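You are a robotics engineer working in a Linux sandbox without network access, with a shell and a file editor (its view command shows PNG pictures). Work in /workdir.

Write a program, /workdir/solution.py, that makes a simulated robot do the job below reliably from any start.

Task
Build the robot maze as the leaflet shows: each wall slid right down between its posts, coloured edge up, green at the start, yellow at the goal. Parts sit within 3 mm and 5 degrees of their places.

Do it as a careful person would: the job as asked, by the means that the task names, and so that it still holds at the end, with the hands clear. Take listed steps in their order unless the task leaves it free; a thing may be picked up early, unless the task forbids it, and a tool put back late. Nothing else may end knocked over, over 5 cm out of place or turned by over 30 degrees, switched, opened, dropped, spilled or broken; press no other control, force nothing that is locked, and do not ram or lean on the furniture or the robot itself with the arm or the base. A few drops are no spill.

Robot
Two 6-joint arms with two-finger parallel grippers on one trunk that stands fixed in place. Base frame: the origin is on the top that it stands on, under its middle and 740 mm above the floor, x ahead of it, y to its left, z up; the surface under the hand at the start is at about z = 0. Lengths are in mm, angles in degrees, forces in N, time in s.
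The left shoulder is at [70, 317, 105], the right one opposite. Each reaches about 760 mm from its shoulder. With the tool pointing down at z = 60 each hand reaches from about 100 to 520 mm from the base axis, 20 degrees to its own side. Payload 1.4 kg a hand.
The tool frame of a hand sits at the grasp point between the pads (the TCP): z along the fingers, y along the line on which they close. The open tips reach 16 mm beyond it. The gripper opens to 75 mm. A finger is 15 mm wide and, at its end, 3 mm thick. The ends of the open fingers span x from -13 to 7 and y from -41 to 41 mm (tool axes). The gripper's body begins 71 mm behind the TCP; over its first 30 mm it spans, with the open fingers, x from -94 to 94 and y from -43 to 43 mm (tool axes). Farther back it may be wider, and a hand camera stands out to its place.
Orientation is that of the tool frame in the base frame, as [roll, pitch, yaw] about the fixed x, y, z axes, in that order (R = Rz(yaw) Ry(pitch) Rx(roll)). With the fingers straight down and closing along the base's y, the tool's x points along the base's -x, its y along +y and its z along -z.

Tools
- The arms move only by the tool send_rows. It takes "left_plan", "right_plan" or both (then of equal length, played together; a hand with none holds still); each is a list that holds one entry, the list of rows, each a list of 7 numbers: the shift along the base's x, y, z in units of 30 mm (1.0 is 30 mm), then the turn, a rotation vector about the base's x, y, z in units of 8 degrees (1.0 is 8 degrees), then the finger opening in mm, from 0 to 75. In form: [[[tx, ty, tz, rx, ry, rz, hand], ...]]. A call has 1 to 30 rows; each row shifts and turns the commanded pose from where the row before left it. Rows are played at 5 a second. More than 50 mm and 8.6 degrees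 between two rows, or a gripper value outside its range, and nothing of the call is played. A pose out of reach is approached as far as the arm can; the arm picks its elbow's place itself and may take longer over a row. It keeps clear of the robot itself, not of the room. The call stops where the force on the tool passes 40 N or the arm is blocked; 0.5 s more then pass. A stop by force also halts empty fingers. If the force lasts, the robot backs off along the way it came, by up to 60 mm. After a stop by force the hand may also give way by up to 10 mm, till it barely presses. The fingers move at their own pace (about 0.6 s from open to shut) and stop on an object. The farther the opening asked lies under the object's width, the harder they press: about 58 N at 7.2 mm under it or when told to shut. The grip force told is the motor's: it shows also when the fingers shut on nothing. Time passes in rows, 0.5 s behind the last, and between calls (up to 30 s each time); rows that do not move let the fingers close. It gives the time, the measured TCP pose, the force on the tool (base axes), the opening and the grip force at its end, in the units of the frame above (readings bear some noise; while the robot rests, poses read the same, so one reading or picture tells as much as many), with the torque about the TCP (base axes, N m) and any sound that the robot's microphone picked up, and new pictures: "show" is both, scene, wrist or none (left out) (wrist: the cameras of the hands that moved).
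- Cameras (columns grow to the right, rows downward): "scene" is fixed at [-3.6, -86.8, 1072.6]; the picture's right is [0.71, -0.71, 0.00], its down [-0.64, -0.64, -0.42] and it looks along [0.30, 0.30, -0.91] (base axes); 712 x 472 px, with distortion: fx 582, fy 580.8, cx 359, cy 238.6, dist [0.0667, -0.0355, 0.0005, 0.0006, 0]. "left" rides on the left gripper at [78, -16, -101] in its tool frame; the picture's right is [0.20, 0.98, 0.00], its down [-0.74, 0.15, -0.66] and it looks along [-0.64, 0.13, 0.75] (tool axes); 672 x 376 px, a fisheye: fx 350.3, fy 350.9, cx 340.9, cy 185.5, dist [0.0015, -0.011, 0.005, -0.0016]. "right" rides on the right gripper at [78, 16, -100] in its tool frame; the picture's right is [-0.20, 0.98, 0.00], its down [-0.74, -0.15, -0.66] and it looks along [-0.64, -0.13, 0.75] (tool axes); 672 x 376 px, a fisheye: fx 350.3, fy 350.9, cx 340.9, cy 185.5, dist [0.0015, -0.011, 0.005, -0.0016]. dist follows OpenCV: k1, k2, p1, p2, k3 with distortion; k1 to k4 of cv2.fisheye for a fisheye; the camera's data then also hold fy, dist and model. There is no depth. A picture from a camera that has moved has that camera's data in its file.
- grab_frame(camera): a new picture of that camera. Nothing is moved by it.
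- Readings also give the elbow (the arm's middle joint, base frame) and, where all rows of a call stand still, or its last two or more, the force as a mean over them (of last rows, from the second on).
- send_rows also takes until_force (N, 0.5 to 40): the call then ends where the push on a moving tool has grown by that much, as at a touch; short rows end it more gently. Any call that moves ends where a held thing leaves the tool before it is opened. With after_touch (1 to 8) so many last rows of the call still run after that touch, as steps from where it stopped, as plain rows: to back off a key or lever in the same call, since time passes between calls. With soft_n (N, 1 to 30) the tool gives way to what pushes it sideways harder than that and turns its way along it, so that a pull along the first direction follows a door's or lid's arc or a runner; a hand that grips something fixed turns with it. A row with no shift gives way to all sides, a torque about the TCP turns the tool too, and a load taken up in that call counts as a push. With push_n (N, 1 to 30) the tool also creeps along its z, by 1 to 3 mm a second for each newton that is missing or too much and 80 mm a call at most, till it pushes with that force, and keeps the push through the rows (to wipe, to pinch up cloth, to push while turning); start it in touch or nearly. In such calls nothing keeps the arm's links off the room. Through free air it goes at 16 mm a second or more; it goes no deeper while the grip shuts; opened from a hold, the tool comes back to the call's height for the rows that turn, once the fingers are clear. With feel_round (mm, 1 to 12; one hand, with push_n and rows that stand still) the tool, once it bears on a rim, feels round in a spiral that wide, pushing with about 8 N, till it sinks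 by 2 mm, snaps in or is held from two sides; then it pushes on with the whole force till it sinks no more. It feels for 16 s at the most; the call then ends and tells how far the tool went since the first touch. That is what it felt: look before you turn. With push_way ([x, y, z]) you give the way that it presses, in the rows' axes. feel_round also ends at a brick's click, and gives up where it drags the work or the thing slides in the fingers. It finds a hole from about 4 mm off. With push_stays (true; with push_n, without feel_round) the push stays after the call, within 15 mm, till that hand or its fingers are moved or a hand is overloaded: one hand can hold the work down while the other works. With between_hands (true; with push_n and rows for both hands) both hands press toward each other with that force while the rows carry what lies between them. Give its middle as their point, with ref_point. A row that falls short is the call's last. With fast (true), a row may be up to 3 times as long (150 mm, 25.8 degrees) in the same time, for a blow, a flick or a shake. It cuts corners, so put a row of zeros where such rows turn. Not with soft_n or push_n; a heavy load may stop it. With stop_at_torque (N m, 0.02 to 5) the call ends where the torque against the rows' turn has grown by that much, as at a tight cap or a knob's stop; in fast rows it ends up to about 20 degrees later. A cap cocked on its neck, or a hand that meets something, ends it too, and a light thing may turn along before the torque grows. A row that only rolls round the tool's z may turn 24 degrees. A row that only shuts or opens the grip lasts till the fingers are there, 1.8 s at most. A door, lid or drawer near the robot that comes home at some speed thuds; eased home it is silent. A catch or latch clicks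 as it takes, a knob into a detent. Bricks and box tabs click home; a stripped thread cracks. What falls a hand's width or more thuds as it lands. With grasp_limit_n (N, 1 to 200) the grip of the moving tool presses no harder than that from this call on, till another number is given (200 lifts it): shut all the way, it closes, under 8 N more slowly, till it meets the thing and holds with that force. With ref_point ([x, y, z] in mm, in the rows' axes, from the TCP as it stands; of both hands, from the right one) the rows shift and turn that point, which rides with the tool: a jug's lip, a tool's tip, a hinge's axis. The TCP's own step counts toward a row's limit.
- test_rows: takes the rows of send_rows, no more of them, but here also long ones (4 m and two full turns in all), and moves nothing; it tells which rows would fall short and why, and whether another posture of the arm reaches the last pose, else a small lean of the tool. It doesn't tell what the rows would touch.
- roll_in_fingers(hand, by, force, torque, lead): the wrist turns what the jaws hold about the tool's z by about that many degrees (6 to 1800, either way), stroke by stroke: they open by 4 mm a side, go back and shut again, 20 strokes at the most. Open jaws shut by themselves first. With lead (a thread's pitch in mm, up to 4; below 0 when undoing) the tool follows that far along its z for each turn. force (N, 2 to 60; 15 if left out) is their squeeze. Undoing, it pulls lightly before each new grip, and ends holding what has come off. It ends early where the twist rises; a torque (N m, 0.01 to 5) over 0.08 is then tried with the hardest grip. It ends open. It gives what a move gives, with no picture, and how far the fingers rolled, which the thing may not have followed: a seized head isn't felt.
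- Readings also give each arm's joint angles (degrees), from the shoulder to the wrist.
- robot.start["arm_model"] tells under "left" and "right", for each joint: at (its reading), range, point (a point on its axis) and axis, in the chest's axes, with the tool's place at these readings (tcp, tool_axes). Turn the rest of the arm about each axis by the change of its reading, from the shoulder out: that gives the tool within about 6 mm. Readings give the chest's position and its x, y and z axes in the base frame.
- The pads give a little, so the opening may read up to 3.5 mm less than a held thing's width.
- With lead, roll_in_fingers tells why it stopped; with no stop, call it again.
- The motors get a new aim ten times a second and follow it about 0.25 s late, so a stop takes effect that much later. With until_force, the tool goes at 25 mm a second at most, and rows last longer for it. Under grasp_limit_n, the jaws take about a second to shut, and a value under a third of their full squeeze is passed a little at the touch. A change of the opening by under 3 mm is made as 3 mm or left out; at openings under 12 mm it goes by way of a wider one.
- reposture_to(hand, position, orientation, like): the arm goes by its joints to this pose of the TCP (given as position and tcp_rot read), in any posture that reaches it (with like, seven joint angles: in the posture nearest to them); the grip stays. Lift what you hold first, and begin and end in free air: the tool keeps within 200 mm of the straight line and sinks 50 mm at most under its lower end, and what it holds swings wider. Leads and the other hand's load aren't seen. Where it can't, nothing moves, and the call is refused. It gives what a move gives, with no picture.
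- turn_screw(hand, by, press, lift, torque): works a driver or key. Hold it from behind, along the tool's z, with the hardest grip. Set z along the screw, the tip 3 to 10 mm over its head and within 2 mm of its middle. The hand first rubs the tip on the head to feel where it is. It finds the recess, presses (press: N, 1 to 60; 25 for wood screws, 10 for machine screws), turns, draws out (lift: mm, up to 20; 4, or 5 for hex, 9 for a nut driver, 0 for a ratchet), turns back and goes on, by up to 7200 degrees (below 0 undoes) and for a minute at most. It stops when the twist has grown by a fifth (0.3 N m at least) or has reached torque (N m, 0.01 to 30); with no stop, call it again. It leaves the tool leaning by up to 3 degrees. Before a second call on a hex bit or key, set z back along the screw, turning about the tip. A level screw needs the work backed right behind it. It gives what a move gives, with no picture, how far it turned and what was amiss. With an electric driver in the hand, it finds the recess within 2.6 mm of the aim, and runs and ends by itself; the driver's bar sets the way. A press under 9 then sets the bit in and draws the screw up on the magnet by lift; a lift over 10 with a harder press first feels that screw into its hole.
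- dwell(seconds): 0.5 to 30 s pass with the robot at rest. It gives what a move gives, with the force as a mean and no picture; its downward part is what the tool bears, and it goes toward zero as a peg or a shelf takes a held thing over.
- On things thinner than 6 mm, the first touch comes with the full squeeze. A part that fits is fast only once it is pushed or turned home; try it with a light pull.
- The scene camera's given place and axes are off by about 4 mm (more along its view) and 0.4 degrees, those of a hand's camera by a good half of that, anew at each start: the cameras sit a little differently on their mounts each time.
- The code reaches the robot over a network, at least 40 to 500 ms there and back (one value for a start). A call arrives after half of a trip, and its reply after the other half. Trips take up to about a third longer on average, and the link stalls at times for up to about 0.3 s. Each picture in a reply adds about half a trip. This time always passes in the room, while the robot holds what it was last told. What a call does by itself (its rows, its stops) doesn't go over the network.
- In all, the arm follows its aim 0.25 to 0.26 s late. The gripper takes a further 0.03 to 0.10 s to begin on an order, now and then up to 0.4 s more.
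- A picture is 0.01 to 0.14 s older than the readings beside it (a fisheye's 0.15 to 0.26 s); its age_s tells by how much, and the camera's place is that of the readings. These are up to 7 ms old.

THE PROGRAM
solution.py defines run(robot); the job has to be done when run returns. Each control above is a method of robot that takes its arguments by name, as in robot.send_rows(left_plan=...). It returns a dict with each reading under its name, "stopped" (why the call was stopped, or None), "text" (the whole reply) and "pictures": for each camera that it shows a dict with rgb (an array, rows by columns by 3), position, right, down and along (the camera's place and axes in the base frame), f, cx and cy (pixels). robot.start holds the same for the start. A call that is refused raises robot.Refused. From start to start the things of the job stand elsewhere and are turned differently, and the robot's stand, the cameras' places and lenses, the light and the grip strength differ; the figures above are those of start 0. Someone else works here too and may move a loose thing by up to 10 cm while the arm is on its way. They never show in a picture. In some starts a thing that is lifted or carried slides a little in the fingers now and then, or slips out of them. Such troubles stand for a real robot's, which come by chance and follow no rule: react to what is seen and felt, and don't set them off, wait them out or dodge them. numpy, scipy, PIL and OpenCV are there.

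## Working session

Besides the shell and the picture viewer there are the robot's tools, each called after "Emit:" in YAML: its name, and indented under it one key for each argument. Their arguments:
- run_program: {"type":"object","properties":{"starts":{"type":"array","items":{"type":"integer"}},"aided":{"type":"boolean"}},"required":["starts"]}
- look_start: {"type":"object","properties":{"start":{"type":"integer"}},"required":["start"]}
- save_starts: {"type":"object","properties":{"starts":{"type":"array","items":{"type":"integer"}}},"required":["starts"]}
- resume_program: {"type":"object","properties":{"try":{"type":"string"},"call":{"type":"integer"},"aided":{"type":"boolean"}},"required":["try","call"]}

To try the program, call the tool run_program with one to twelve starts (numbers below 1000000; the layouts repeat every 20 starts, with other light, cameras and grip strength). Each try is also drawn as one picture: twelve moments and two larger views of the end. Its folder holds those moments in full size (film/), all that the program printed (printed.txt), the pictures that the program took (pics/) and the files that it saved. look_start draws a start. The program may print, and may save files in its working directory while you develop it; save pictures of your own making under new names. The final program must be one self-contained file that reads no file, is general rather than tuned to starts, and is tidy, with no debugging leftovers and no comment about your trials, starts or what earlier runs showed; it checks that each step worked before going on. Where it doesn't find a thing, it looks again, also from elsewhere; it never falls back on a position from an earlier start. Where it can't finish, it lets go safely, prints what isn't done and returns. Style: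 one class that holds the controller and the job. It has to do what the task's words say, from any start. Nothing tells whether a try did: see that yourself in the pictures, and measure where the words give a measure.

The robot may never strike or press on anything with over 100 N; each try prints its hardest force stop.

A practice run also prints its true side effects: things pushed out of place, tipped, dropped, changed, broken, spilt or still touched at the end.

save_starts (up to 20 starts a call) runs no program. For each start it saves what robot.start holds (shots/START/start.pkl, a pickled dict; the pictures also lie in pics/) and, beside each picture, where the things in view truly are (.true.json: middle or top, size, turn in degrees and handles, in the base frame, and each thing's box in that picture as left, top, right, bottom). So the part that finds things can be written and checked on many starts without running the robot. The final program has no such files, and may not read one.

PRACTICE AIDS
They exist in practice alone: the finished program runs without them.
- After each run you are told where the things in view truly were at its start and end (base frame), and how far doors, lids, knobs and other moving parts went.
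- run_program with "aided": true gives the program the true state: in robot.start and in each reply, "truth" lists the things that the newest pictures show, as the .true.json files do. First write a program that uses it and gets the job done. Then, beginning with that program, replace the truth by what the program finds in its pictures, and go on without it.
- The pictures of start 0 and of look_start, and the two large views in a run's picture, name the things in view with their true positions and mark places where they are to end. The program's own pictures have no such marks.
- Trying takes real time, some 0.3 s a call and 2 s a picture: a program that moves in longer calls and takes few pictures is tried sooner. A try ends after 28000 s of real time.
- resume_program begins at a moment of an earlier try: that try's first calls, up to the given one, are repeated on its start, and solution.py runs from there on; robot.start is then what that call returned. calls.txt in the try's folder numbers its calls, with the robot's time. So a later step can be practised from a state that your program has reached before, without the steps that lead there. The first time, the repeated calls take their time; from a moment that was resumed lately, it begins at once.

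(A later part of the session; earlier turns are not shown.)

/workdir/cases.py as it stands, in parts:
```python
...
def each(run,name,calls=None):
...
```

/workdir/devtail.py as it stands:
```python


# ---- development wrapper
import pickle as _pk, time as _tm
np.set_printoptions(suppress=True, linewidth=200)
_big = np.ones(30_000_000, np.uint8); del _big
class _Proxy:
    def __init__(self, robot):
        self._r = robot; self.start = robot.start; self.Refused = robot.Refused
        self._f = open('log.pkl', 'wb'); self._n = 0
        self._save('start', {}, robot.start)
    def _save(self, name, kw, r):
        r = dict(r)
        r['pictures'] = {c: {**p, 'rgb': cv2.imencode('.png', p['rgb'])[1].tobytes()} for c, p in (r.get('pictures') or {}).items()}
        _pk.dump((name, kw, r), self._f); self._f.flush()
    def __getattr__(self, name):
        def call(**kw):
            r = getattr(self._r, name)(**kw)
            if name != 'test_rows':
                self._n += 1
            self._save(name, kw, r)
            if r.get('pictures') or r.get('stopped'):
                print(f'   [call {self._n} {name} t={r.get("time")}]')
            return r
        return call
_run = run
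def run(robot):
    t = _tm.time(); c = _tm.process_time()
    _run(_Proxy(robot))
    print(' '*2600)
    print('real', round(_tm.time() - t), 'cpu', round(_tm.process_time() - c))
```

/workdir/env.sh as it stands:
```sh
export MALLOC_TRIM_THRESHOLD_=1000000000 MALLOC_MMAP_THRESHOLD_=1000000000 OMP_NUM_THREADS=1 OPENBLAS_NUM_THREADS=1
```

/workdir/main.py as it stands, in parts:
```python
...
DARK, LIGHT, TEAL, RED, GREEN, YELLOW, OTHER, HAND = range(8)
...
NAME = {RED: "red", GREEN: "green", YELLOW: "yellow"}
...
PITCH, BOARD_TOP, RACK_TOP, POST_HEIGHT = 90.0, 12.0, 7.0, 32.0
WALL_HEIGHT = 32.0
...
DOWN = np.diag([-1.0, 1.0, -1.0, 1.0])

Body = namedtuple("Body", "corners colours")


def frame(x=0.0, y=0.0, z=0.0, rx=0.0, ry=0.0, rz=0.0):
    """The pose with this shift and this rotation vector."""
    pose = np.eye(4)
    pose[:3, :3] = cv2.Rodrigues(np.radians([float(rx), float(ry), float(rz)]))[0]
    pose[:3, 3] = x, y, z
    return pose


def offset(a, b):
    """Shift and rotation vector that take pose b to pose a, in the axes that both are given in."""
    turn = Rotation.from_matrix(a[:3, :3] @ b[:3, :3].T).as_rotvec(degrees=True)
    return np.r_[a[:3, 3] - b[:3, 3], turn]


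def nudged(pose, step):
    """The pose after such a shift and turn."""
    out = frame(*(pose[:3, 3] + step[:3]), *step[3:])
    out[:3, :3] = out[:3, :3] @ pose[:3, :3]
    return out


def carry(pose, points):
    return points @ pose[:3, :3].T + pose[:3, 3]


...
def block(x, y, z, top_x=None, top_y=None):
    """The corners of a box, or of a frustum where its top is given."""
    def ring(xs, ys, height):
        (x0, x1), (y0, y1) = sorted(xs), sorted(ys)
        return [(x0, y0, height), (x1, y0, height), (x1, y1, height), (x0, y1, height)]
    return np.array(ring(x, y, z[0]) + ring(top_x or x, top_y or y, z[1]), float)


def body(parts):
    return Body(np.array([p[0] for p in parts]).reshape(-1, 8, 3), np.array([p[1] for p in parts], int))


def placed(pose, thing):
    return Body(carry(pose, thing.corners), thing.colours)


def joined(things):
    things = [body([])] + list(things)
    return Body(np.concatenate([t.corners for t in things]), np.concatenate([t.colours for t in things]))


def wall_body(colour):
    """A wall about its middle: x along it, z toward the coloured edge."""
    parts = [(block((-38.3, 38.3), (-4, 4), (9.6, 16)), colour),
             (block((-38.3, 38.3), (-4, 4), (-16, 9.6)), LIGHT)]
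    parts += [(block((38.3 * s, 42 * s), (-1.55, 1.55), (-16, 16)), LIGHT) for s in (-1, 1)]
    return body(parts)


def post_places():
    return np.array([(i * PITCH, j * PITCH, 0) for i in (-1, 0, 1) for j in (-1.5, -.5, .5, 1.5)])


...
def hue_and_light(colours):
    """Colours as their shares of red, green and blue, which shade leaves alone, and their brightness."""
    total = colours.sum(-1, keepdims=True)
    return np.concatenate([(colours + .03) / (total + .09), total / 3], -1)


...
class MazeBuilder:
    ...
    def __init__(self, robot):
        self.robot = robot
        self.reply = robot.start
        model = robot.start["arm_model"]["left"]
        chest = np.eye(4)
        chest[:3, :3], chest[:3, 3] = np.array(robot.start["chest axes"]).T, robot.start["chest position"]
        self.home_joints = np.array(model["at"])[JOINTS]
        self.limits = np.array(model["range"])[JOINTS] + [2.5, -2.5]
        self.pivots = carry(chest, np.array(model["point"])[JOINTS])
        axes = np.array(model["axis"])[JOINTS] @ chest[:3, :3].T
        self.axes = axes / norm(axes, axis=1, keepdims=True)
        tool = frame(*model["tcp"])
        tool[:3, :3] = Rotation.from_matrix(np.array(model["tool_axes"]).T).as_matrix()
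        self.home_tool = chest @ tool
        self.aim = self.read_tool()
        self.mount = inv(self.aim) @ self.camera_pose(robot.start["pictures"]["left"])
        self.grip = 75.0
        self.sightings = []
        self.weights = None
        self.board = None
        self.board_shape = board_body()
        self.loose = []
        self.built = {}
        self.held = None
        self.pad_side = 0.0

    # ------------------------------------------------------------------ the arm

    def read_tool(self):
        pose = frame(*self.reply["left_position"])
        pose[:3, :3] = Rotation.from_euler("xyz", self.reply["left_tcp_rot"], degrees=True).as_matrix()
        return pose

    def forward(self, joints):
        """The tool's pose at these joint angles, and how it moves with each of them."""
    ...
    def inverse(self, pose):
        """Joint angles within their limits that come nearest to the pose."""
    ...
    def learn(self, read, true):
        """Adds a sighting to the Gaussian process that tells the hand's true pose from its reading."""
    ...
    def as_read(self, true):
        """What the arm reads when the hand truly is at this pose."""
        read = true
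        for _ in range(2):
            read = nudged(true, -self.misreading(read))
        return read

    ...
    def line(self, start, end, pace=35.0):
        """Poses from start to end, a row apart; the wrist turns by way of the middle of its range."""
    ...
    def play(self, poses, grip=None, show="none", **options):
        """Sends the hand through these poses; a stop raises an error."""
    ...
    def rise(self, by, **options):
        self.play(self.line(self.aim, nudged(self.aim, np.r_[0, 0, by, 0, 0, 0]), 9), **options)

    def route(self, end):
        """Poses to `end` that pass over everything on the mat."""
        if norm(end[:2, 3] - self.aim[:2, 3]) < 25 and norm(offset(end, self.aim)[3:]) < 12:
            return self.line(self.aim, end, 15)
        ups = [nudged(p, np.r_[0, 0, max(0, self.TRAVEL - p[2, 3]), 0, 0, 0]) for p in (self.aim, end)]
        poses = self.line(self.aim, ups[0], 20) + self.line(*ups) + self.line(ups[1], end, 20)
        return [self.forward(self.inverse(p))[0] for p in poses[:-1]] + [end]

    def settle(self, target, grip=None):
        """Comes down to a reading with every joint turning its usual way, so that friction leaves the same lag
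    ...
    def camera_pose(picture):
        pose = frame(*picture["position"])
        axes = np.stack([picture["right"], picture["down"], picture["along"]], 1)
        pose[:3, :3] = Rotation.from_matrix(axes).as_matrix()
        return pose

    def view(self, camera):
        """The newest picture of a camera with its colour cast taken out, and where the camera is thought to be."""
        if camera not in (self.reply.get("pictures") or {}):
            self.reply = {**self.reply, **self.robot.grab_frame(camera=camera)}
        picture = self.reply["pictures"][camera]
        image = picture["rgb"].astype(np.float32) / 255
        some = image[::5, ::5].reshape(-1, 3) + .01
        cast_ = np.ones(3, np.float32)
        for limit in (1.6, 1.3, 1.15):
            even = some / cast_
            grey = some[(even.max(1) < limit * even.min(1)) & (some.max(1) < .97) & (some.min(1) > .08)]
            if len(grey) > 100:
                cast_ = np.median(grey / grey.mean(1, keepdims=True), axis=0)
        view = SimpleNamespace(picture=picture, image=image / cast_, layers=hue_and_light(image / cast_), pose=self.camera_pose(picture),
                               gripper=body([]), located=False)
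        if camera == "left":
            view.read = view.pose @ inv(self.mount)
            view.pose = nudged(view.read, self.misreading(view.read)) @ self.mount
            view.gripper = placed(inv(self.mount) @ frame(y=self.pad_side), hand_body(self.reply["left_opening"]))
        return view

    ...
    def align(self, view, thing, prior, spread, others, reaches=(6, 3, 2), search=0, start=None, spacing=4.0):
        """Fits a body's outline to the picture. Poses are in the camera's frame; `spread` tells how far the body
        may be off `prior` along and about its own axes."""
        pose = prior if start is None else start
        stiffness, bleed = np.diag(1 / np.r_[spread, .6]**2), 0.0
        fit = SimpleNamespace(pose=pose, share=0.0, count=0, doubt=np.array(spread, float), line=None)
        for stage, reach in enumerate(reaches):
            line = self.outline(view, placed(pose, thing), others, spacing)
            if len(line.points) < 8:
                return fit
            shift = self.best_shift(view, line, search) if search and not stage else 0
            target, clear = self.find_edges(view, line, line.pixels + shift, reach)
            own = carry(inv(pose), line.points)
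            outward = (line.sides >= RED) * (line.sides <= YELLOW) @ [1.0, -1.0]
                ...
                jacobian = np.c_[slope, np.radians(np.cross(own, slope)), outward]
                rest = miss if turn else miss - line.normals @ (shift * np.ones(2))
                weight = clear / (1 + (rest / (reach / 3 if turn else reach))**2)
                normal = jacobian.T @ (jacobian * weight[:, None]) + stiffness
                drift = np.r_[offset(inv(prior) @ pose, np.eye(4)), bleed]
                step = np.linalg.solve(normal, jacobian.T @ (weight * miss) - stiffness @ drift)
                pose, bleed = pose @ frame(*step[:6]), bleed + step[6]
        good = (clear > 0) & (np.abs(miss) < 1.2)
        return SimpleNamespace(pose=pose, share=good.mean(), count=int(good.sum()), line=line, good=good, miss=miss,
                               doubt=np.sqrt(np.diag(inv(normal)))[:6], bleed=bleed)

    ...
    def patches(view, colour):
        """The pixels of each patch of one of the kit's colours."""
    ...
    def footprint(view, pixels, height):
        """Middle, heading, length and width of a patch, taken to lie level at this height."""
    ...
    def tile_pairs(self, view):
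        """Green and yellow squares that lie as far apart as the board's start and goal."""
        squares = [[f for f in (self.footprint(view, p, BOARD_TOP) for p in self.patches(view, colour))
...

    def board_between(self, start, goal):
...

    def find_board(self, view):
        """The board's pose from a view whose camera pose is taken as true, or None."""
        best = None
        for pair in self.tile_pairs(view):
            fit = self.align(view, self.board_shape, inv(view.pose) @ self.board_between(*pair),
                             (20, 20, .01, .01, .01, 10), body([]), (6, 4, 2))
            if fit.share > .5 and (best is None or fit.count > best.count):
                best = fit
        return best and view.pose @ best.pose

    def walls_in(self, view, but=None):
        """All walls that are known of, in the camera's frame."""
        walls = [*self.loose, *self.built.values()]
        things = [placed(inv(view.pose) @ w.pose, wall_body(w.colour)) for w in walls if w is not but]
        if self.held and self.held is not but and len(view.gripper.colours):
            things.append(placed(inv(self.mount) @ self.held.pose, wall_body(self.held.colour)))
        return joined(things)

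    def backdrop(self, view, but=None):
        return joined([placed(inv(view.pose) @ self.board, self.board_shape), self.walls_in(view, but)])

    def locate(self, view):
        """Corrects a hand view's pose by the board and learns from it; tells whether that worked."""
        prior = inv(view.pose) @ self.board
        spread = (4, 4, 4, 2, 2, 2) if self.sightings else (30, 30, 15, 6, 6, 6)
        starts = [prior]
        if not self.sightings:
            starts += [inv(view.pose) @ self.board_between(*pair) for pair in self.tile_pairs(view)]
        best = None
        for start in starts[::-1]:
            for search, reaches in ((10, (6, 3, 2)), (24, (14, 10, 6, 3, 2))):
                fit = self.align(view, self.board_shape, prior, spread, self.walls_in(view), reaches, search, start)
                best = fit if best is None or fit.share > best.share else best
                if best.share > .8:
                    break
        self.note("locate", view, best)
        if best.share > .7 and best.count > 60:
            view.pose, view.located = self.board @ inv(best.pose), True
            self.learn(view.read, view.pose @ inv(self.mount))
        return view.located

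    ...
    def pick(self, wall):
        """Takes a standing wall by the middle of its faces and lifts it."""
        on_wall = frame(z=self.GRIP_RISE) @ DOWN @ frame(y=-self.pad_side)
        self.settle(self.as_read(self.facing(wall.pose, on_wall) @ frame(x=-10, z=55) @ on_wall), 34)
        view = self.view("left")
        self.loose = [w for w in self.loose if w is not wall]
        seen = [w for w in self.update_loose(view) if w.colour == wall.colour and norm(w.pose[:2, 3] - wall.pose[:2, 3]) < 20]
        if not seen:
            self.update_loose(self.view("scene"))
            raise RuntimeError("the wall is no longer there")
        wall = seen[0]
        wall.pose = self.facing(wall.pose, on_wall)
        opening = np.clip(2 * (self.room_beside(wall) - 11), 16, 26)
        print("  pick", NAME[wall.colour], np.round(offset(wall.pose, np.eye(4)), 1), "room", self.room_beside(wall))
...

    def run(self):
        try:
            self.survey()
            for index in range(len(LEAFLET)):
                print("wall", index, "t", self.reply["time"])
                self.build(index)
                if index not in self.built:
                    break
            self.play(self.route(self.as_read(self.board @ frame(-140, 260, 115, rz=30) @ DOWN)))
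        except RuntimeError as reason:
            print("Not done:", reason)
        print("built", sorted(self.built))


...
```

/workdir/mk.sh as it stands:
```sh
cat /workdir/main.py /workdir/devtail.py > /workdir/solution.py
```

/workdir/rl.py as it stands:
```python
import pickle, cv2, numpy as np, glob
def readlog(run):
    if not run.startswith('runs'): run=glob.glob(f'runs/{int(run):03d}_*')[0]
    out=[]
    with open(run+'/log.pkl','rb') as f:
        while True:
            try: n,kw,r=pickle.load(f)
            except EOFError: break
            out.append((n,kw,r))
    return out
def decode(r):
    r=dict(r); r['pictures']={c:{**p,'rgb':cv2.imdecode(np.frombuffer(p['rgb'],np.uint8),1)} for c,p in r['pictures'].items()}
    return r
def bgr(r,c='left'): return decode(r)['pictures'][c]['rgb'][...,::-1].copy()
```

```bash
cd /workdir && cp main.py main_v2.py && python - <<'E'
s=open('main.py').read()
head=s[:s.index('    def find_board(self, view):')]
tail='''    def find_board(self, view):
        """The board's pose from a view whose camera pose is taken as true, or None."""
        guesses = [self.board_between(*pair) for pair in self.tile_pairs(view)]
        if self.board is not None:
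            guesses.append(self.board)
        best = None
        for guess in guesses:
            walls = joined(placed(inv(view.pose) @ guess @ inv(self.board) @ w.pose, wall_body(w.colour))
                           for w in self.built.values())
            fit = self.align(view, self.board_shape, inv(view.pose) @ guess, (20, 20, .01, .01, .01, 10), walls, (6, 4, 2))
            if fit.share > .5 and (best is None or fit.count > best.count):
                best = fit
        return best and view.pose @ best.pose

    def walls_in(self, view, but=None):
        """All walls that are known of, in the camera's frame."""
        walls = [*self.loose, *self.built.values()]
        things = [placed(inv(view.pose) @ w.pose, wall_body(w.colour)) for w in walls if w is not but]
        if self.held and self.held is not but and view.camera == "left":
            things.append(placed(inv(self.mount) @ self.held.pose, wall_body(self.held.colour)))
        return joined(things)

    def backdrop(self, view, but=None):
        return joined([placed(inv(view.pose) @ self.board, self.board_shape), self.walls_in(view, but)])

    def locate(self, view):
        """Corrects a hand view's pose by the board and learns from it; tells whether that worked."""
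        prior = inv(view.pose) @ self.board
        spread = (4, 4, 4, 2, 2, 2) if self.sightings else (30, 30, 15, 6, 6, 6)
        starts = [prior]
        if not self.sightings:
            starts += [inv(view.pose) @ self.board_between(*pair) for pair in self.tile_pairs(view)]
        best = None
        for start in starts[::-1]:
            for search, reaches in ((10, (6, 3, 2)), (24, (14, 10, 6, 3, 2))):
                fit = self.align(view, self.board_shape, prior, spread, self.walls_in(view), reaches, search, start)
                best = fit if best is None or fit.share > best.share else best
                if best.share > .8:
                    break
        if best.share < .7 or best.count < 60:
            return False
        view.pose = self.board @ inv(best.pose)
        self.learn(view.read, view.pose @ inv(self.mount))
        return True

    def spot_walls(self, view):
        """The walls that stand in full sight off their places."""
        found = []
        board = placed(inv(view.pose) @ self.board, self.board_shape)
        for colour in NAME:
            for pixels in self.patches(view, colour):
                cap = self.footprint(view, pixels, RACK_TOP + WALL_HEIGHT - 2)
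                if not (55 < cap.length < 100 and cap.width < 24 and norm(cap.middle - self.board[:3, 3]) < 450):
                    continue
                if any(norm(cap.middle[:2] - w.pose[:2, 3]) < 15 for w in self.built.values()):
                    continue
                pose = frame(*cap.middle[:2], RACK_TOP + WALL_HEIGHT / 2, rz=cap.heading)
                depth, reaches = (3, (6, 3, 2)) if norm(view.pose[:3, 3] - cap.middle) < 400 else (.1, (3, 2, 2))
                fit = self.align(view, wall_body(colour), inv(view.pose) @ pose, (10, 10, depth, .3, .3, 10), board,
                                 reaches, spacing=3.0)
                if fit.share > .6:
                    found.append(Wall(colour, view.pose @ fit.pose))
        return found

    def update_loose(self, view):
        """Notes the walls that a view shows; returns them."""
        seen = self.spot_walls(view)
        self.loose = seen + [w for w in self.loose if all(w.distance(s) > 14 for s in seen)]
        return seen

    def refit(self, view, wall):
        """Measures a standing wall anew in a hand view; tells whether it is still there."""
        fit = self.align(view, wall_body(wall.colour), inv(view.pose) @ wall.pose, (4, 4, 3, .4, .4, 3),
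                         self.backdrop(view, wall), (6, 3, 2), 10, spacing=3.0)
        if fit.share > .6:
            wall.pose = view.pose @ fit.pose
        return fit.share > .6

    def between_posts(self, view, place):
        """The wall that a view shows between the posts of a place, however high it sits there, or None."""
        backdrop, best = self.backdrop(view, place), None
        for height in range(0, 36 if view.camera == "left" else 1, 5):
            fit = self.align(view, wall_body(place.colour), inv(view.pose) @ place.pose @ frame(z=height),
                             (1, 2, 5, 1, 3, 2), backdrop, (5, 3, 2), spacing=3.0)
            best = fit if best is None or fit.share > best.share else best
            if best.share > .92:
                break
        return Wall(place.colour, view.pose @ best.pose) if best.share > .65 else None

    def check_held(self, view):
        """Measures by its two ends how the wall sits in the fingers; gives that pose, or None."""
        wall, backdrop = self.held, self.backdrop(view, self.held)
        prior = inv(self.mount) @ wall.pose
        sleeve = body([(block((inv(wall.pose)[0, 3] - 13, 33), (-9, 9), (-17, 17)), HAND)])

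        def fitted(start, spread, reaches, search=0):
            bare = SimpleNamespace(**{**vars(view), "gripper": placed(start, sleeve)})
            fit = self.align(bare, wall_body(wall.colour), prior, spread, backdrop, reaches, search, start, 2.0)
            fit.whole = np.sum(fit.seen[:, 0] > 38) >= 2
            return fit

        best = fitted(prior, (2, 1, 3, .4, 1.5, .5), (5, 3, 2))
        if not best.whole or best.share < .8:
            slid = (10, 1, 10, .4, 10, .5)
            fits = [fitted(prior @ frame(ry=tilt), slid, (8, 5, 3), 30) for tilt in (0, -10, 10)]
            rough = max(fits, key=lambda f: f.share).pose
            sight = inv(prior)[:3, :3] @ carry(rough, np.array([-38.3, 0, 16])) * [1, 0, 1]
            fits = [fitted(rough @ frame(*(depth * sight / norm(sight))), slid, (5, 3, 2)) for depth in range(-6, 13, 3)]
            best = max([best, *fits], key=lambda f: f.share + .25 * f.whole - .003 * norm(offset(f.pose, prior)))
        if best.share < .6:
            return None
        if best.doubt[2] < 1 or norm(best.pose[:3, 3] - prior[:3, 3]) > 2.5:
            wall.pose = self.mount @ best.pose
            self.pad_side = wall.pose[1, 3]
        return self.mount @ best.pose

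    # ------------------------------------------------------------------ finding things

    def hover(self, x, y, z, turn):
        """Brings the hand to a place over the board, for a look."""
        self.settle(self.as_read(self.board @ frame(x, y, z, rz=turn) @ DOWN), None if self.held else 34)

    def park(self):
        """Takes the arm out of the scene camera's way."""
        self.hover(-140, 260, 115, 30)

    def seek_board(self):
        """Finds the board from above, or else with the hand's camera from one place after another."""
        for x, y in ((130, 540), (240, 420), (260, 280), (260, 120), (330, 280)):
            self.board = self.find_board(self.view("scene"))
            if self.board is not None:
                return
            self.settle(frame(x, y, 150) @ DOWN)
            view = self.view("left")
            for pair in self.tile_pairs(view):
                self.board = self.board_between(*pair)
                if self.locate(view):
                    return
            self.board = None
        raise RuntimeError("the board was not found")

    def calibrate(self):
        """Measures the hand against the board from three places."""
        self.sightings = []
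        for place in ((-50, 0, 130, 0), (-20, 60, 100, 0), (-20, -60, 100, -45)):
            self.hover(*place)
            self.locate(self.view("left"))
        if not self.sightings:
            raise RuntimeError("the hand's camera did not make out the board")

    def take_stock(self):
        """Looks from above for the board and the loose walls, in case they have moved; returns that view."""
        self.park()
        view = self.view("scene")
        board = self.find_board(view)
        if board is not None and norm(offset(board, self.board)) > 5:
            for wall in self.built.values():
                wall.pose = board @ inv(self.board) @ wall.pose
            self.board = board
            self.calibrate()
        self.update_loose(view)
        return view

    def room_beside(self, wall):
        """How far from a wall's middle plane the nearest thing stands, where the fingers go down."""
        points = [carry(self.board, post_places() + [x, y, 0]) for x in (-6, 6) for y in (-6, 6)]
        rim = np.array([(x, y, 0) for x in np.linspace(-42, 42, 15) for y in (-4, 4)])
        points += [carry(w.pose, rim) for w in [*self.loose, *self.built.values()] if w is not wall]
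        points = carry(inv(wall.pose), np.concatenate(points))
        return np.abs(points[np.abs(points[:, 0]) < 24, 1]).min(initial=100)

    def choose(self, place):
        """A loose wall for a place, near it and with room for the fingers; looks round if none is known of."""
        lookouts = [(-40, 220, 45), (-40, -220, -45), (-50, 0, 0), (70, 220, 30), (70, -220, -30)]
        while not any(w.colour == place.colour for w in self.loose):
            if not lookouts:
                raise RuntimeError(f"no standing {NAME[place.colour]} wall was found")
            x, y, turn = lookouts.pop(0)
            self.hover(x, y, 125, turn)
            for camera in ("left", "scene"):
                self.update_loose(self.view(camera))
        return min((w for w in self.loose if w.colour == place.colour),
                   key=lambda w: w.distance(place) + 50 * max(0, 22 - self.room_beside(w)))

    def on_wall(self):
        """The hand's pose in the frame of a wall that it is to take."""
        return frame(z=self.GRIP_RISE) @ DOWN @ frame(y=-self.pad_side)

    def facing(self, pose, hand_on_wall):
        """The wall's pose or its half turn, whichever lets the wrist stay nearer the middle of its range."""
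        def strain(option):
            hand = option @ hand_on_wall
            joints = self.inverse(hand)
            return abs(joints[5]) + 10 * norm(offset(self.forward(joints)[0], hand))
        return min((pose, pose @ frame(rz=180)), key=strain)

    def look_at(self, wall, height):
        """The view from over a wall, with the open fingers in line with it."""
        self.settle(self.as_read(self.facing(wall.pose, self.on_wall()) @ frame(x=-10, z=height) @ self.on_wall()), 34)
        return self.view("left")

    def approach(self, wall):
        """Goes over a loose wall and returns it as it is seen from there."""
        view = self.look_at(wall, 55)
        self.loose.remove(wall)
        for seen in self.update_loose(view):
            if seen.colour == wall.colour and seen.distance(wall) < 20:
                return seen
        raise RuntimeError("the wall is no longer where it was")

    def inspect(self, place, view):
        """The wall that a hand view shows at a place, or None."""
        self.loose = [w for w in self.loose if w.distance(place) > 15]
        if not self.locate(view):
            raise RuntimeError("the board could not be made out")
        return self.between_posts(view, place)

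    # ------------------------------------------------------------------ the job

    def holding(self):
        return self.grip == 0 and 5.5 < self.reply["left_opening"] < 9

    def pick(self, wall):
        """Takes the wall under the hand by the middle of its faces and lifts it."""
        on_wall = self.on_wall()
        wall.pose = self.facing(wall.pose, on_wall)
        opening = np.clip(2 * (self.room_beside(wall) - 11), 16, 26)
        error = offset(wall.pose @ frame(z=26) @ on_wall, self.hand())
        for _ in range(5):
            self.settle(nudged(self.aim, error), opening)
            if not self.refit(self.view("left"), wall):
                raise RuntimeError("the wall is no longer where it was")
            error = offset(wall.pose @ frame(z=26) @ on_wall, self.hand())
            along, across, _ = np.abs(error[:3] @ wall.pose[:3, :3])
            if along < 2.5 and across < (opening - 8) / 9 and norm(error[3:]) < 1.5:
                break
        down = self.as_read(wall.pose @ on_wall)
        self.play(self.line(self.aim, lifted(down, 6), 6))
        for _ in range(3):
            short = self.read_tool()[2, 3] - down[2, 3]
            if not 2 < short < 13:
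                break
            self.rise(-short)
        if self.read_tool()[2, 3] - down[2, 3] > 5:
            raise RuntimeError("the fingers did not get down beside the wall")
        self.play([self.aim] * 4, 0)
        if not self.holding():
            raise RuntimeError("the fingers did not close on the wall")
        self.loose = [w for w in self.loose if w is not wall]
        x, _, z = (inv(self.hand()) @ wall.pose)[:3, 3]
        self.held = Wall(wall.colour, frame(x, self.pad_side, z) @ DOWN)
        self.taken_from = self.read_tool() @ self.held.pose
        self.rise(45, show="wrist")
        if not self.holding():
            raise RuntimeError("the wall has left the fingers")
        self.check_held(self.view("left"))

    def gauge(self, slot):
        """The hand's true pose, the held wall's lean, and how far its lower corners are off those of its slot."""
        view = self.view("left")
        if not self.holding():
            raise RuntimeError("the wall has left the fingers")
        held = self.check_held(view) if self.locate(view) else None
        if held is None:
            raise RuntimeError("the board or the held wall could not be made out")
        hand = view.pose @ inv(self.mount)
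        pose = inv(slot) @ hand @ held
        corners = np.array([(-42, 0, -16), (42, 0, -16)])
        return hand, norm(offset(pose, np.eye(4))[3:]), carry(pose, corners) - corners

    def line_up(self, slot):
        """Brings the held wall squarely over its grooves, just clear of the posts; returns the hand's true pose."""
        target = self.as_read(lifted(slot, POST_HEIGHT + 18) @ inv(self.held.pose))
        for attempt in range(10):
            self.settle(target)
            hand, lean, miss = self.gauge(slot)
            if attempt and np.abs(miss[:, :2]).max() < min(.6 + .15 * attempt, 1.5) and lean < 1.2:
                return hand
            target = nudged(self.aim, offset(lifted(slot, POST_HEIGHT + 5) @ inv(self.held.pose), hand))
        raise RuntimeError("the wall could not be lined up")

    def insert(self, place):
        """Slides the held wall down between its posts, and lets go once it is seen to stand on the board."""
        slot = self.facing(place.pose, inv(self.held.pose))
        hand = self.line_up(slot)
        down = nudged(self.aim, offset(self.as_read(slot @ inv(self.held.pose)), self.as_read(hand)))
        way = self.line(self.aim, down, 3.5)
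        self.play(way[:-6] + [way[-7]], show="wrist")
        _, lean, miss = self.gauge(slot)
        if miss[:, 2].mean() > POST_HEIGHT - 6 or np.abs(miss[:, :2]).max() > 2 or lean > 3:
            raise RuntimeError("the wall did not enter its grooves")
        self.play(way[-6:])
        for _ in range(3):
            self.play([lifted(self.aim, -6)] * 2, show="wrist")
            hand, lean, miss = self.gauge(slot)
            height = miss[:, 2].mean()
            if height < 1.8:
                return self.release(down)
            if lean > 2.5:
                square = offset(lifted(slot, height) @ inv(self.held.pose), hand)
                down = nudged(down, square)
                self.play(self.line(self.aim, nudged(self.aim, square)) * 2)
        raise RuntimeError("the wall did not go right down")

    def release(self, eased):
        """Eases the push to this pose, opens the fingers and lifts them clear."""
        self.play(self.line(self.aim, eased) + [eased])
        self.play([eased] * 2, 22)
        self.held = None
        self.rise(45, show="wrist")

    def put_back(self):
        """Stands the held wall where it was taken from."""
        down = self.taken_from @ inv(self.held.pose)
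        target = lifted(down, 18)
        for _ in range(2):
            self.settle(target)
            target = nudged(self.aim, offset(lifted(down, 14), self.aim))
        self.play(self.line(self.aim, lifted(down, -4), 4))
        self.release(down)

    def withdraw(self):
        """Lifts the hand clear after a mishap; it keeps a wall that it still holds."""
        if not (self.held and self.holding()):
            self.held = None
            self.play([self.aim] * 2, np.clip(self.reply["left_opening"] + 6, 20, 75))
        self.rise(np.clip(self.TRAVEL - self.aim[2, 3], 0, 70))

    def planned(self, index):
        _, colour, x, y, turn = LEAFLET[index]
        return Wall(colour, self.board @ frame(x, y, WALL_HEIGHT / 2, rz=turn))

    def fill(self, index, look_first):
        """One go at a place of the leaflet; raises an error unless its wall is seen to sit there afterwards."""
        place = self.planned(index)
        wall = self.inspect(place, self.look_at(place, 75)) if look_first and not self.held else None
        if not place.is_met_by(wall):
            if not self.held:
                self.pick(wall or self.approach(self.choose(place)))
            self.insert(place)
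            if not place.is_met_by(self.inspect(place, self.view("left"))):
                raise RuntimeError("the wall does not show right down in its place")
        self.built[index] = place

    def build(self, index, look_first=False):
        """Fills a place of the leaflet, with a fresh look at things after each mishap."""
        for attempt in range(6):
            try:
                if attempt:
                    self.withdraw()
                    if attempt > 2 or not self.held:
                        self.take_stock()
                return self.fill(index, look_first or attempt > 0)
            except self.mishaps as mishap:
                print(f"Wall {index + 1}: {mishap}.")
        self.withdraw()
        if self.held:
            self.put_back()

    def run(self):
        try:
            self.seek_board()
            self.update_loose(self.view("scene"))
            self.calibrate()
            for index in range(len(LEAFLET)):
                self.build(index)
            view = self.take_stock()
            for index, place in list(self.built.items()):
                if not place.is_met_by(self.between_posts(view, place), 2):
                    del self.built[index]
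                    self.build(index, look_first=True)
        except self.mishaps as mishap:
            print(f"Stopped: {mishap}.")
        for step in (self.withdraw, self.put_back, self.park):
            pass
        missing = [f"the {NAME[colour]} wall at ({x}, {y}) of step {step}"
                   for index, (step, colour, x, y, _) in enumerate(LEAFLET) if index not in self.built]
        print("Not done: " + "; ".join(missing) + "." if missing else "The maze is built.")


def run(robot):
    MazeBuilder(robot).run()
'''
tail=tail.replace('''        for step in (self.withdraw, self.put_back, self.park):
            pass
''','''        self.stand_clear()
''').replace('''    def run(self):
        try:
            self.seek''','''    def stand_clear(self):
        """Ends with the hand empty and away from the maze."""
        for _ in range(3):
            try:
                self.withdraw()
                if self.held:
                    self.put_back()
                if self.board is not None:
                    self.park()
                return
            except self.mishaps as mishap:
                print(f"Standing clear: {mishap}.")

    def run(self):
        try:
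            self.seek''')
head=head.replace('''Body = namedtuple("Body", "corners colours")
''','''Body = namedtuple("Body", "corners colours")


class Wall(SimpleNamespace):
    pass
''') if False else head
# walls are plain records; their helpers are functions
tail=tail.replace('w.distance(s)','apart(w, s)').replace('w.distance(place)','apart(w, place)').replace('seen.distance(wall)','apart(seen, wall)')
tail=tail.replace('place.is_met_by(wall)','sits_at(place, wall)').replace('place.is_met_by(self.inspect','sits_at(place, self.inspect').replace('place.is_met_by(self.between_posts','sits_at(place, self.between_posts')
tail=tail.replace('Wall(colour, ','wall_at(colour, ').replace('Wall(place.colour, ','wall_at(place.colour, ').replace('Wall(wall.colour, ','wall_at(wall.colour, ')
tail=tail.replace('self.loose.remove(wall)','self.loose = [w for w in self.loose if w is not wall]')
head=head.replace('''def carry(pose, points):''','''def lifted(pose, by):
    return frame(z=by) @ pose


def carry(pose, points):''')
head=head.replace('''def post_places():''','''def wall_at(colour, pose):
    return SimpleNamespace(colour=colour, pose=pose)


def apart(a, b):
    """The level distance between two walls' middles."""
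    return norm(a.pose[:2, 3] - b.pose[:2, 3])


def sits_at(place, wall, slack=1.0):
    """Whether a wall that was seen (None: none was) is right down in a place."""
    if wall is None:
        return False
    miss = offset(wall.pose, place.pose)
    return norm(miss[:3]) < 2.6 * slack and norm(miss[3:]) < 4 * slack


def post_places():''')
head=head.replace('''        self.held = None
        self.pad_side = 0.0
''','''        self.held = None
        self.taken_from = None
        self.pad_side = 0.0
''').replace('''        self.robot = robot
''','''        self.robot = robot
        self.mishaps = (RuntimeError, robot.Refused)
''')
head=head.replace('nudged(self.aim, np.r_[0, 0, by, 0, 0, 0])','lifted(self.aim, by)').replace('nudged(p, np.r_[0, 0, max(0, self.TRAVEL - p[2, 3]), 0, 0, 0])','lifted(p, max(0, self.TRAVEL - p[2, 3]))')
head=head.replace('''        view = SimpleNamespace(picture=picture, image=image / cast_, layers=hue_and_light(image / cast_), pose=self.camera_pose(picture),
                               gripper=body([]), located=False)''','''        image /= cast_
        view = SimpleNamespace(camera=camera, picture=picture, image=image, layers=hue_and_light(image),
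                               pose=self.camera_pose(picture), gripper=body([]))''').replace('cast_','tint')
head=head.replace("fit = SimpleNamespace(pose=pose, share=0.0, count=0, doubt=np.array(spread, float), line=None)","fit = SimpleNamespace(pose=pose, share=0.0, count=0, seen=np.zeros((0, 3)), doubt=np.array(spread, float))")
head=head.replace('''        return SimpleNamespace(pose=pose, share=good.mean(), count=int(good.sum()), line=line, good=good, miss=miss,
                               doubt=np.sqrt(np.diag(inv(normal)))[:6], bleed=bleed)''','''        return SimpleNamespace(pose=pose, share=good.mean(), count=int(good.sum()), seen=own[good],
                               doubt=np.sqrt(np.diag(inv(normal)))[:6])''')
open('main.py','w').write(head+tail)
E
cat replay.py summ.py; sed -n 1,12p mont.py
```

```text
import sys; from rl import *; from mont import mont
import main as M; from main import *
np.set_printoptions(suppress=True,linewidth=200,precision=2)
class End(BaseException): pass
class Replay:
    class Refused(Exception): pass
    def __init__(s,run,stop=10**9):
        s.L=[l for l in readlog(run) if l[0]!='test_rows']; s.i=0; s.start=decode(s.L[0][2]); s.stop=stop
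    def __getattr__(s,name):
        def call(**kw):
            s.i+=1
            if s.i>=len(s.L) or s.i>s.stop or s.L[s.i][0]!=name: raise End()
            return decode(s.L[s.i][2])
        return call
def draw(v,fit,crop=None,s=2):
    im=(np.clip(v.image,0,1)**.8*255).astype(np.uint8)[...,::-1].copy()
    crop=crop or (0,0,im.shape[1],im.shape[0])
    im=cv2.resize(im[crop[1]:crop[3],crop[0]:crop[2]],None,fx=s,fy=s,interpolation=cv2.INTER_CUBIC)
    if fit.line is not None:
      for p,g in zip(fit.line.pixels,fit.good):
        q=((p-crop[:2]+.5)*s-.5)
        cv2.circle(im,tuple(np.round(q).astype(int)),1,(255,255,0) if g else (255,0,255),-1)
    return im
if __name__=='__main__':
    want=[int(t) for t in sys.argv[2].split(',')]; kind=sys.argv[3]
    crop=eval(sys.argv[4]) if len(sys.argv)>4 else None; sc=float(sys.argv[5]) if len(sys.argv)>5 else 2
    r=Replay(sys.argv[1],max(want)); b=MazeBuilder(r); ims=[]
    def note(k,v,f):
        if r.i in want and k==kind:
            ims.append(draw(v,f,crop,sc)); print('NOTE',r.i,k,f.share,f.count,file=sys.stderr)
    b.note=note
    try: b.run()
    except End: pass
    mont(ims,'tmp/a.png',int(sys.argv[6]) if len(sys.argv)>6 else 1,1)
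import sys,re,glob,numpy as np
for d in sorted(glob.glob(f'runs/{int(sys.argv[1]):03d}_*'),key=lambda d:int(d.split('start')[1])):
    T=open(d+'/printed.txt').read().split('\n'); prev=None; ev=[]; call=0; wall=-1; g=0
    for l in T:
        m=re.match(r'\s*\[call (\d+)',l)
        if m: call=int(m[1])
        if l.startswith('wall '): wall=l.split()[1]
        if l.startswith('  grip'): prev=None
        if l.startswith('  gauge'): g+=1
        if l.startswith('  held'):
            v=np.array(re.search(r'\[(.*?)\]',l)[1].split(),float)
            if prev is not None and (abs(v-prev)[[0,2,4]]>[2,2.2,2]).any(): ev.append(f'w{wall} c{call} slide {np.round((v-prev)[[0,2,4]],1)}')
            if 'False' in l: ev.append(f'w{wall} c{call} nofar')
            prev=v
        if 'TROUBLE' in l or 'Not done' in l or 'Traceback' in l: ev.append(f'w{wall} c{call} '+l[:140])
    print(d,'gauges',g,[l for l in T if l.startswith('built')]); 
    for e in ev[:int(sys.argv[2]) if len(sys.argv)>2 else 12]: print('    ',e)
import sys, cv2, numpy as np
def mont(files, out, cols=2, scale=1.0, crop=None):
    ims=[]
    for f in files:
        im=cv2.imread(f) if isinstance(f,str) else f
        if crop: im=im[crop[1]:crop[3],crop[0]:crop[2]]
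        im=cv2.resize(im,None,fx=scale,fy=scale,interpolation=cv2.INTER_CUBIC if scale>=1 else cv2.INTER_AREA)
        if isinstance(f,str): cv2.putText(im,f.split('/')[-1],(3,14),0,0.5,(0,255,255),1)
        ims.append(im)
    H=max(i.shape[0] for i in ims); W=max(i.shape[1] for i in ims)
    ims=[cv2.copyMakeBorder(i,0,H-i.shape[0],0,W-i.shape[1],0) for i in ims]
    while len(ims)%cols: ims.append(np.zeros_like(ims[0]))
```

```bash
cd /workdir && cp devtail.py devtail_v1.py && python - <<'E'
s=open('devtail.py').read()
add='''
_last = []
def _wrap(name, after):
    fn = getattr(MazeBuilder, name)
    def g(self, *a, **k):
        if name != 'align': n = len(_last)
        out = fn(self, *a, **k)
        after(self, out, *a, **k)
        return out
    setattr(MazeBuilder, name, g)
_I = np.eye(4)
def _o(p, q=_I, n=2): return np.round(offset(p, q), n)
def _al(s, fit, *a, **k): _last.append(fit); del _last[:-30]
def _fit(pose): return min(_last, key=lambda f: np.abs(f.pose - pose).sum())
_wrap('align', _al)
def _held(s, out, view):
    if out is None: return print('  held None', [round(f.share, 2) for f in _last[-11:]])
    f = _fit(inv(s.mount) @ out); print('  held', _o(out, DOWN), round(f.share, 2), f.count, getattr(f, 'whole', None))
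_wrap('check_held', _held)
def _gauge(s, out, slot):
    m = out[2]; print('  gauge', np.round(np.r_[m.mean(0), out[1], np.degrees((m[0, 2] - m[1, 2]) / 84), np.degrees((m[1, 1] - m[0, 1]) / 84)], 2), s.reply['left_force'])
_wrap('gauge', _gauge)
_wrap('refit', lambda s, out, view, wall: print('  refit', _o(wall.pose, n=1), round(_last[-1].share, 2), _last[-1].count))
_wrap('locate', lambda s, out, view: None if out and len(s.sightings) > 3 else print('  located', out, round(_last[-1].share, 2), _last[-1].count, _o(view.pose @ inv(s.mount), view.read)))
def _bp(s, out, view, place):
    print('  in place', view.camera, 'None ' + str(round(_last[-1].share, 2)) if out is None else f'{_o(out.pose, place.pose)} {_fit(inv(view.pose) @ out.pose).share:.2f}')
_wrap('between_posts', _bp)
_wrap('find_board', lambda s, out, view: print('  board', None if out is None else _o(out, n=1), [round(f.share, 2) for f in _last[-2:]]))
def _ul(s, out, view):
    if view.camera == 'scene': print('  walls', [(NAME[w.colour][0], *[round(float(v)) for v in _o(w.pose)[[0, 1, 5]]]) for w in out])
_wrap('update_loose', _ul)
_wrap('approach', lambda s, out, wall: print('  pick', NAME[out.colour], _o(out.pose, n=1), 'moved', round(apart(out, wall), 1), 'room', round(s.room_beside(out))))
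_wrap('pick', lambda s, out, wall: print('  grip', s.reply['left_opening'], s.reply['left_gripper_force']))
_build = MazeBuilder.build
def _b(s, index, **k):
    print('wall', index, 't', s.reply.get('time'), k); return _build(s, index, **k)
MazeBuilder.build = _b
'''
s=s.replace('_run = run\n',add+'_run = run\n')
open('devtail.py','w').write(s)
s=open('summ.py').read()
s=s.replace("if l.startswith('  grip'): prev=None","if l.startswith('  pick'): prev=None").replace("if l.startswith('  held'):","if l.startswith('  held') and 'None' not in l:")
s=s.replace("if 'TROUBLE' in l or 'Not done' in l","if l.startswith(('Wall ','Stopped','Standing')) or 'look_first' in l or 'held None' in l or 'located False' in l or 'TROUBLE' in l or 'Not done' in l").replace("l.startswith('built')","l.startswith(('built','The maze'))")
open('summ.py','w').write(s)
E
sh mk.sh; source env.sh; python - <<'E'
# between_posts on logged views: the jammed wall, a seated one and empty places
import sys,pickle; sys.path.insert(0,'.')
from cases import *
from types import SimpleNamespace
for run in ('runs/008_start17','runs/008_start14'):
  for i,b,v,a in each(run,'in_place'):
    wall=a[0]
    w=b.between_posts(v,wall if False else next(x for x in b.built.values() if M.apart(x,wall)<1))
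    out=[None if w is None else np.round(M.offset(w.pose,wall.pose),1)]
    for k in range(10):
        if k not in b.built:
            out.append(b.between_posts(v,b.planned(k)) is not None)
    print(i,*out)
E
```

```text
17 [0.5 0.5 0.6 0.9 1.2 0.7] False False False False False False False False False
35 [ 0.6  0.4 -0.2  0.4  1.1  0.6] False False False False False False False False
51 [ 0.1  0.5 13.6 -6.1 -0.9 -0. ] False True False False False True False
64 [-0.4 -0.   1.6 -0.3  0.7  0.6] False False False False False False
78 [-0.3  0.2  0.8 -0.6  0.9  0.6] False False False False False
91 [-0.3 -0.1  0.9 -0.7  1.2  0.4] False False False False
107 [-0.3  0.3  0.6 -0.6  0.8  0.2] False False False
122 [-0.2  0.1  0.6 -0.6  0.8  0.4] False False
137 [0.4 0.4 0.5 0.7 1.1 0.4] False
154 [0.2 0.2 0.8 0.5 0.9 0.7]
18 [0.5 0.4 0.5 0.7 1.2 0.6] False False False False False False False False False
31 [ 1.   0.3 -0.4  0.2  1.3  0.3] False False False False False False False False
45 [-0.  -0.3 -1.2  0.3 -0.3  0.2] True False False False False False False
59 [-0.4  0.4  0.1 -0.5  0.2  0.5] False False False False False False
73 [-0.3  0.5  0.6 -0.7  0.9  0.6] False False False False False
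96 [-0.3  0.2  0.4 -0.8  0.6  0.3] False False False False
111 [-0.   0.3  0.8 -0.9  0.7  0.4] False False False
125 [-0.1  0.3  0.4 -0.9  0.8  0.5] False False
142 [ 0.2  0.2  0.3 -0.1  0.9  0.5] False
159 [ 0.1  0.3  0.2 -0.3  0.7  0.4]
```

```bash
cd /workdir && source env.sh; python - <<'E'
import sys,pickle; sys.path.insert(0,'.')
from cases import *
for run,c in (('runs/008_start17',[51]),('runs/008_start14',[45])):
  for i,b,v,a in each(run,'in_place',c):
    al=b.align; fits=[]
    def g(*a,**k):
        f=al(*a,**k); fits.append((round(f.share,2),f.count)); return f
    b.align=g
    for k in range(2,10):
        fits.clear(); w=b.between_posts(v,b.built.get(k) or b.planned(k)); print(i,k,w is not None,fits)
E
```

```text
51 2 True [(np.float64(0.82), 127), (np.float64(0.85), 131), (np.float64(0.97), 143)]
51 3 False [(np.float64(0.0), 0), (np.float64(0.0), 0), (0.0, 0), (0.0, 0), (0.0, 0), (0.0, 0), (0.0, 0), (0.0, 0)]
51 4 True [(np.float64(0.12), 15), (np.float64(0.03), 3), (np.float64(0.0), 0), (np.float64(0.0), 0), (np.float64(1.0), 21)]
51 5 False [(np.float64(0.02), 2), (np.float64(0.03), 3), (np.float64(0.01), 1), (np.float64(0.02), 2), (np.float64(0.05), 6), (np.float64(0.05), 6), (np.float64(0.04), 5), (np.float64(0.05), 6)]
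51 6 False [(0.0, 0), (0.0, 0), (0.0, 0), (0.0, 0), (0.0, 0), (0.0, 0), (0.0, 0), (0.0, 0)]
51 7 False [(0.0, 0), (0.0, 0), (0.0, 0), (0.0, 0), (0.0, 0), (0.0, 0), (0.0, 0), (0.0, 0)]
51 8 True [(np.float64(0.69), 34), (np.float64(0.0), 0), (np.float64(0.55), 22), (np.float64(0.0), 0), (0.0, 0), (0.0, 0), (0.0, 0), (0.0, 0)]
51 9 False [(0.0, 0), (0.0, 0), (0.0, 0), (0.0, 0), (0.0, 0), (0.0, 0), (0.0, 0), (0.0, 0)]
45 2 True [(np.float64(0.98), 94)]
45 3 True [(np.float64(0.0), 0), (np.float64(0.0), 0), (np.float64(0.0), 0), (np.float64(0.54), 14), (np.float64(1.0), 8)]
45 4 False [(np.float64(0.02), 2), (np.float64(0.17), 21), (np.float64(0.0), 0), (np.float64(0.0), 0), (np.float64(0.61), 22), (np.float64(0.0), 0), (np.float64(0.0), 0), (0.0, 0)]
45 5 False [(np.float64(0.09), 8), (np.float64(0.03), 4), (np.float64(0.02), 2), (np.float64(0.01), 1), (np.float64(0.02), 2), (np.float64(0.03), 4), (np.float64(0.05), 7), (np.float64(0.03), 4)]
45 6 False [(0.0, 0), (0.0, 0), (0.0, 0), (0.0, 0), (0.0, 0), (0.0, 0), (0.0, 0), (0.0, 0)]
45 7 False [(0.0, 0), (0.0, 0), (0.0, 0), (0.0, 0), (0.0, 0), (0.0, 0), (0.0, 0), (0.0, 0)]
45 8 False [(np.float64(0.44), 38), (np.float64(0.0), 0), (np.float64(0.0), 0), (np.float64(0.0), 0), (np.float64(0.0), 0), (0.0, 0), (0.0, 0), (0.0, 0)]
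45 9 False [(0.0, 0), (0.0, 0), (0.0, 0), (0.0, 0), (0.0, 0), (0.0, 0), (0.0, 0), (0.0, 0)]
```

```bash
cd /workdir && python - <<'E'
s=open('main.py').read()
old=s[s.index('        backdrop, best = self.backdrop(view, place), None'):s.index('    def check_held')]
new='''        heights, enough = (range(0, 36, 5), 50) if view.camera == "left" else ([0], 15)
        backdrop, wall, share = self.backdrop(view, place), None, .65
        for height in heights:
            fit = self.align(view, wall_body(place.colour), inv(view.pose) @ lifted(place.pose, height),
                             (1, 2, 5, 1, 3, 2), backdrop, (5, 3, 2), spacing=3.0)
            if fit.count >= enough and fit.share > share:
                wall, share = wall_at(place.colour, view.pose @ fit.pose), fit.share
            if share > .92:
                break
        return wall

'''
s=s.replace(old,new)
open('main.py','w').write(s)
E
sh mk.sh; python -m pyflakes main.py 2>&1 | head; python -c "import solution"
```

```text
python3.13: No module named pyflakes
```

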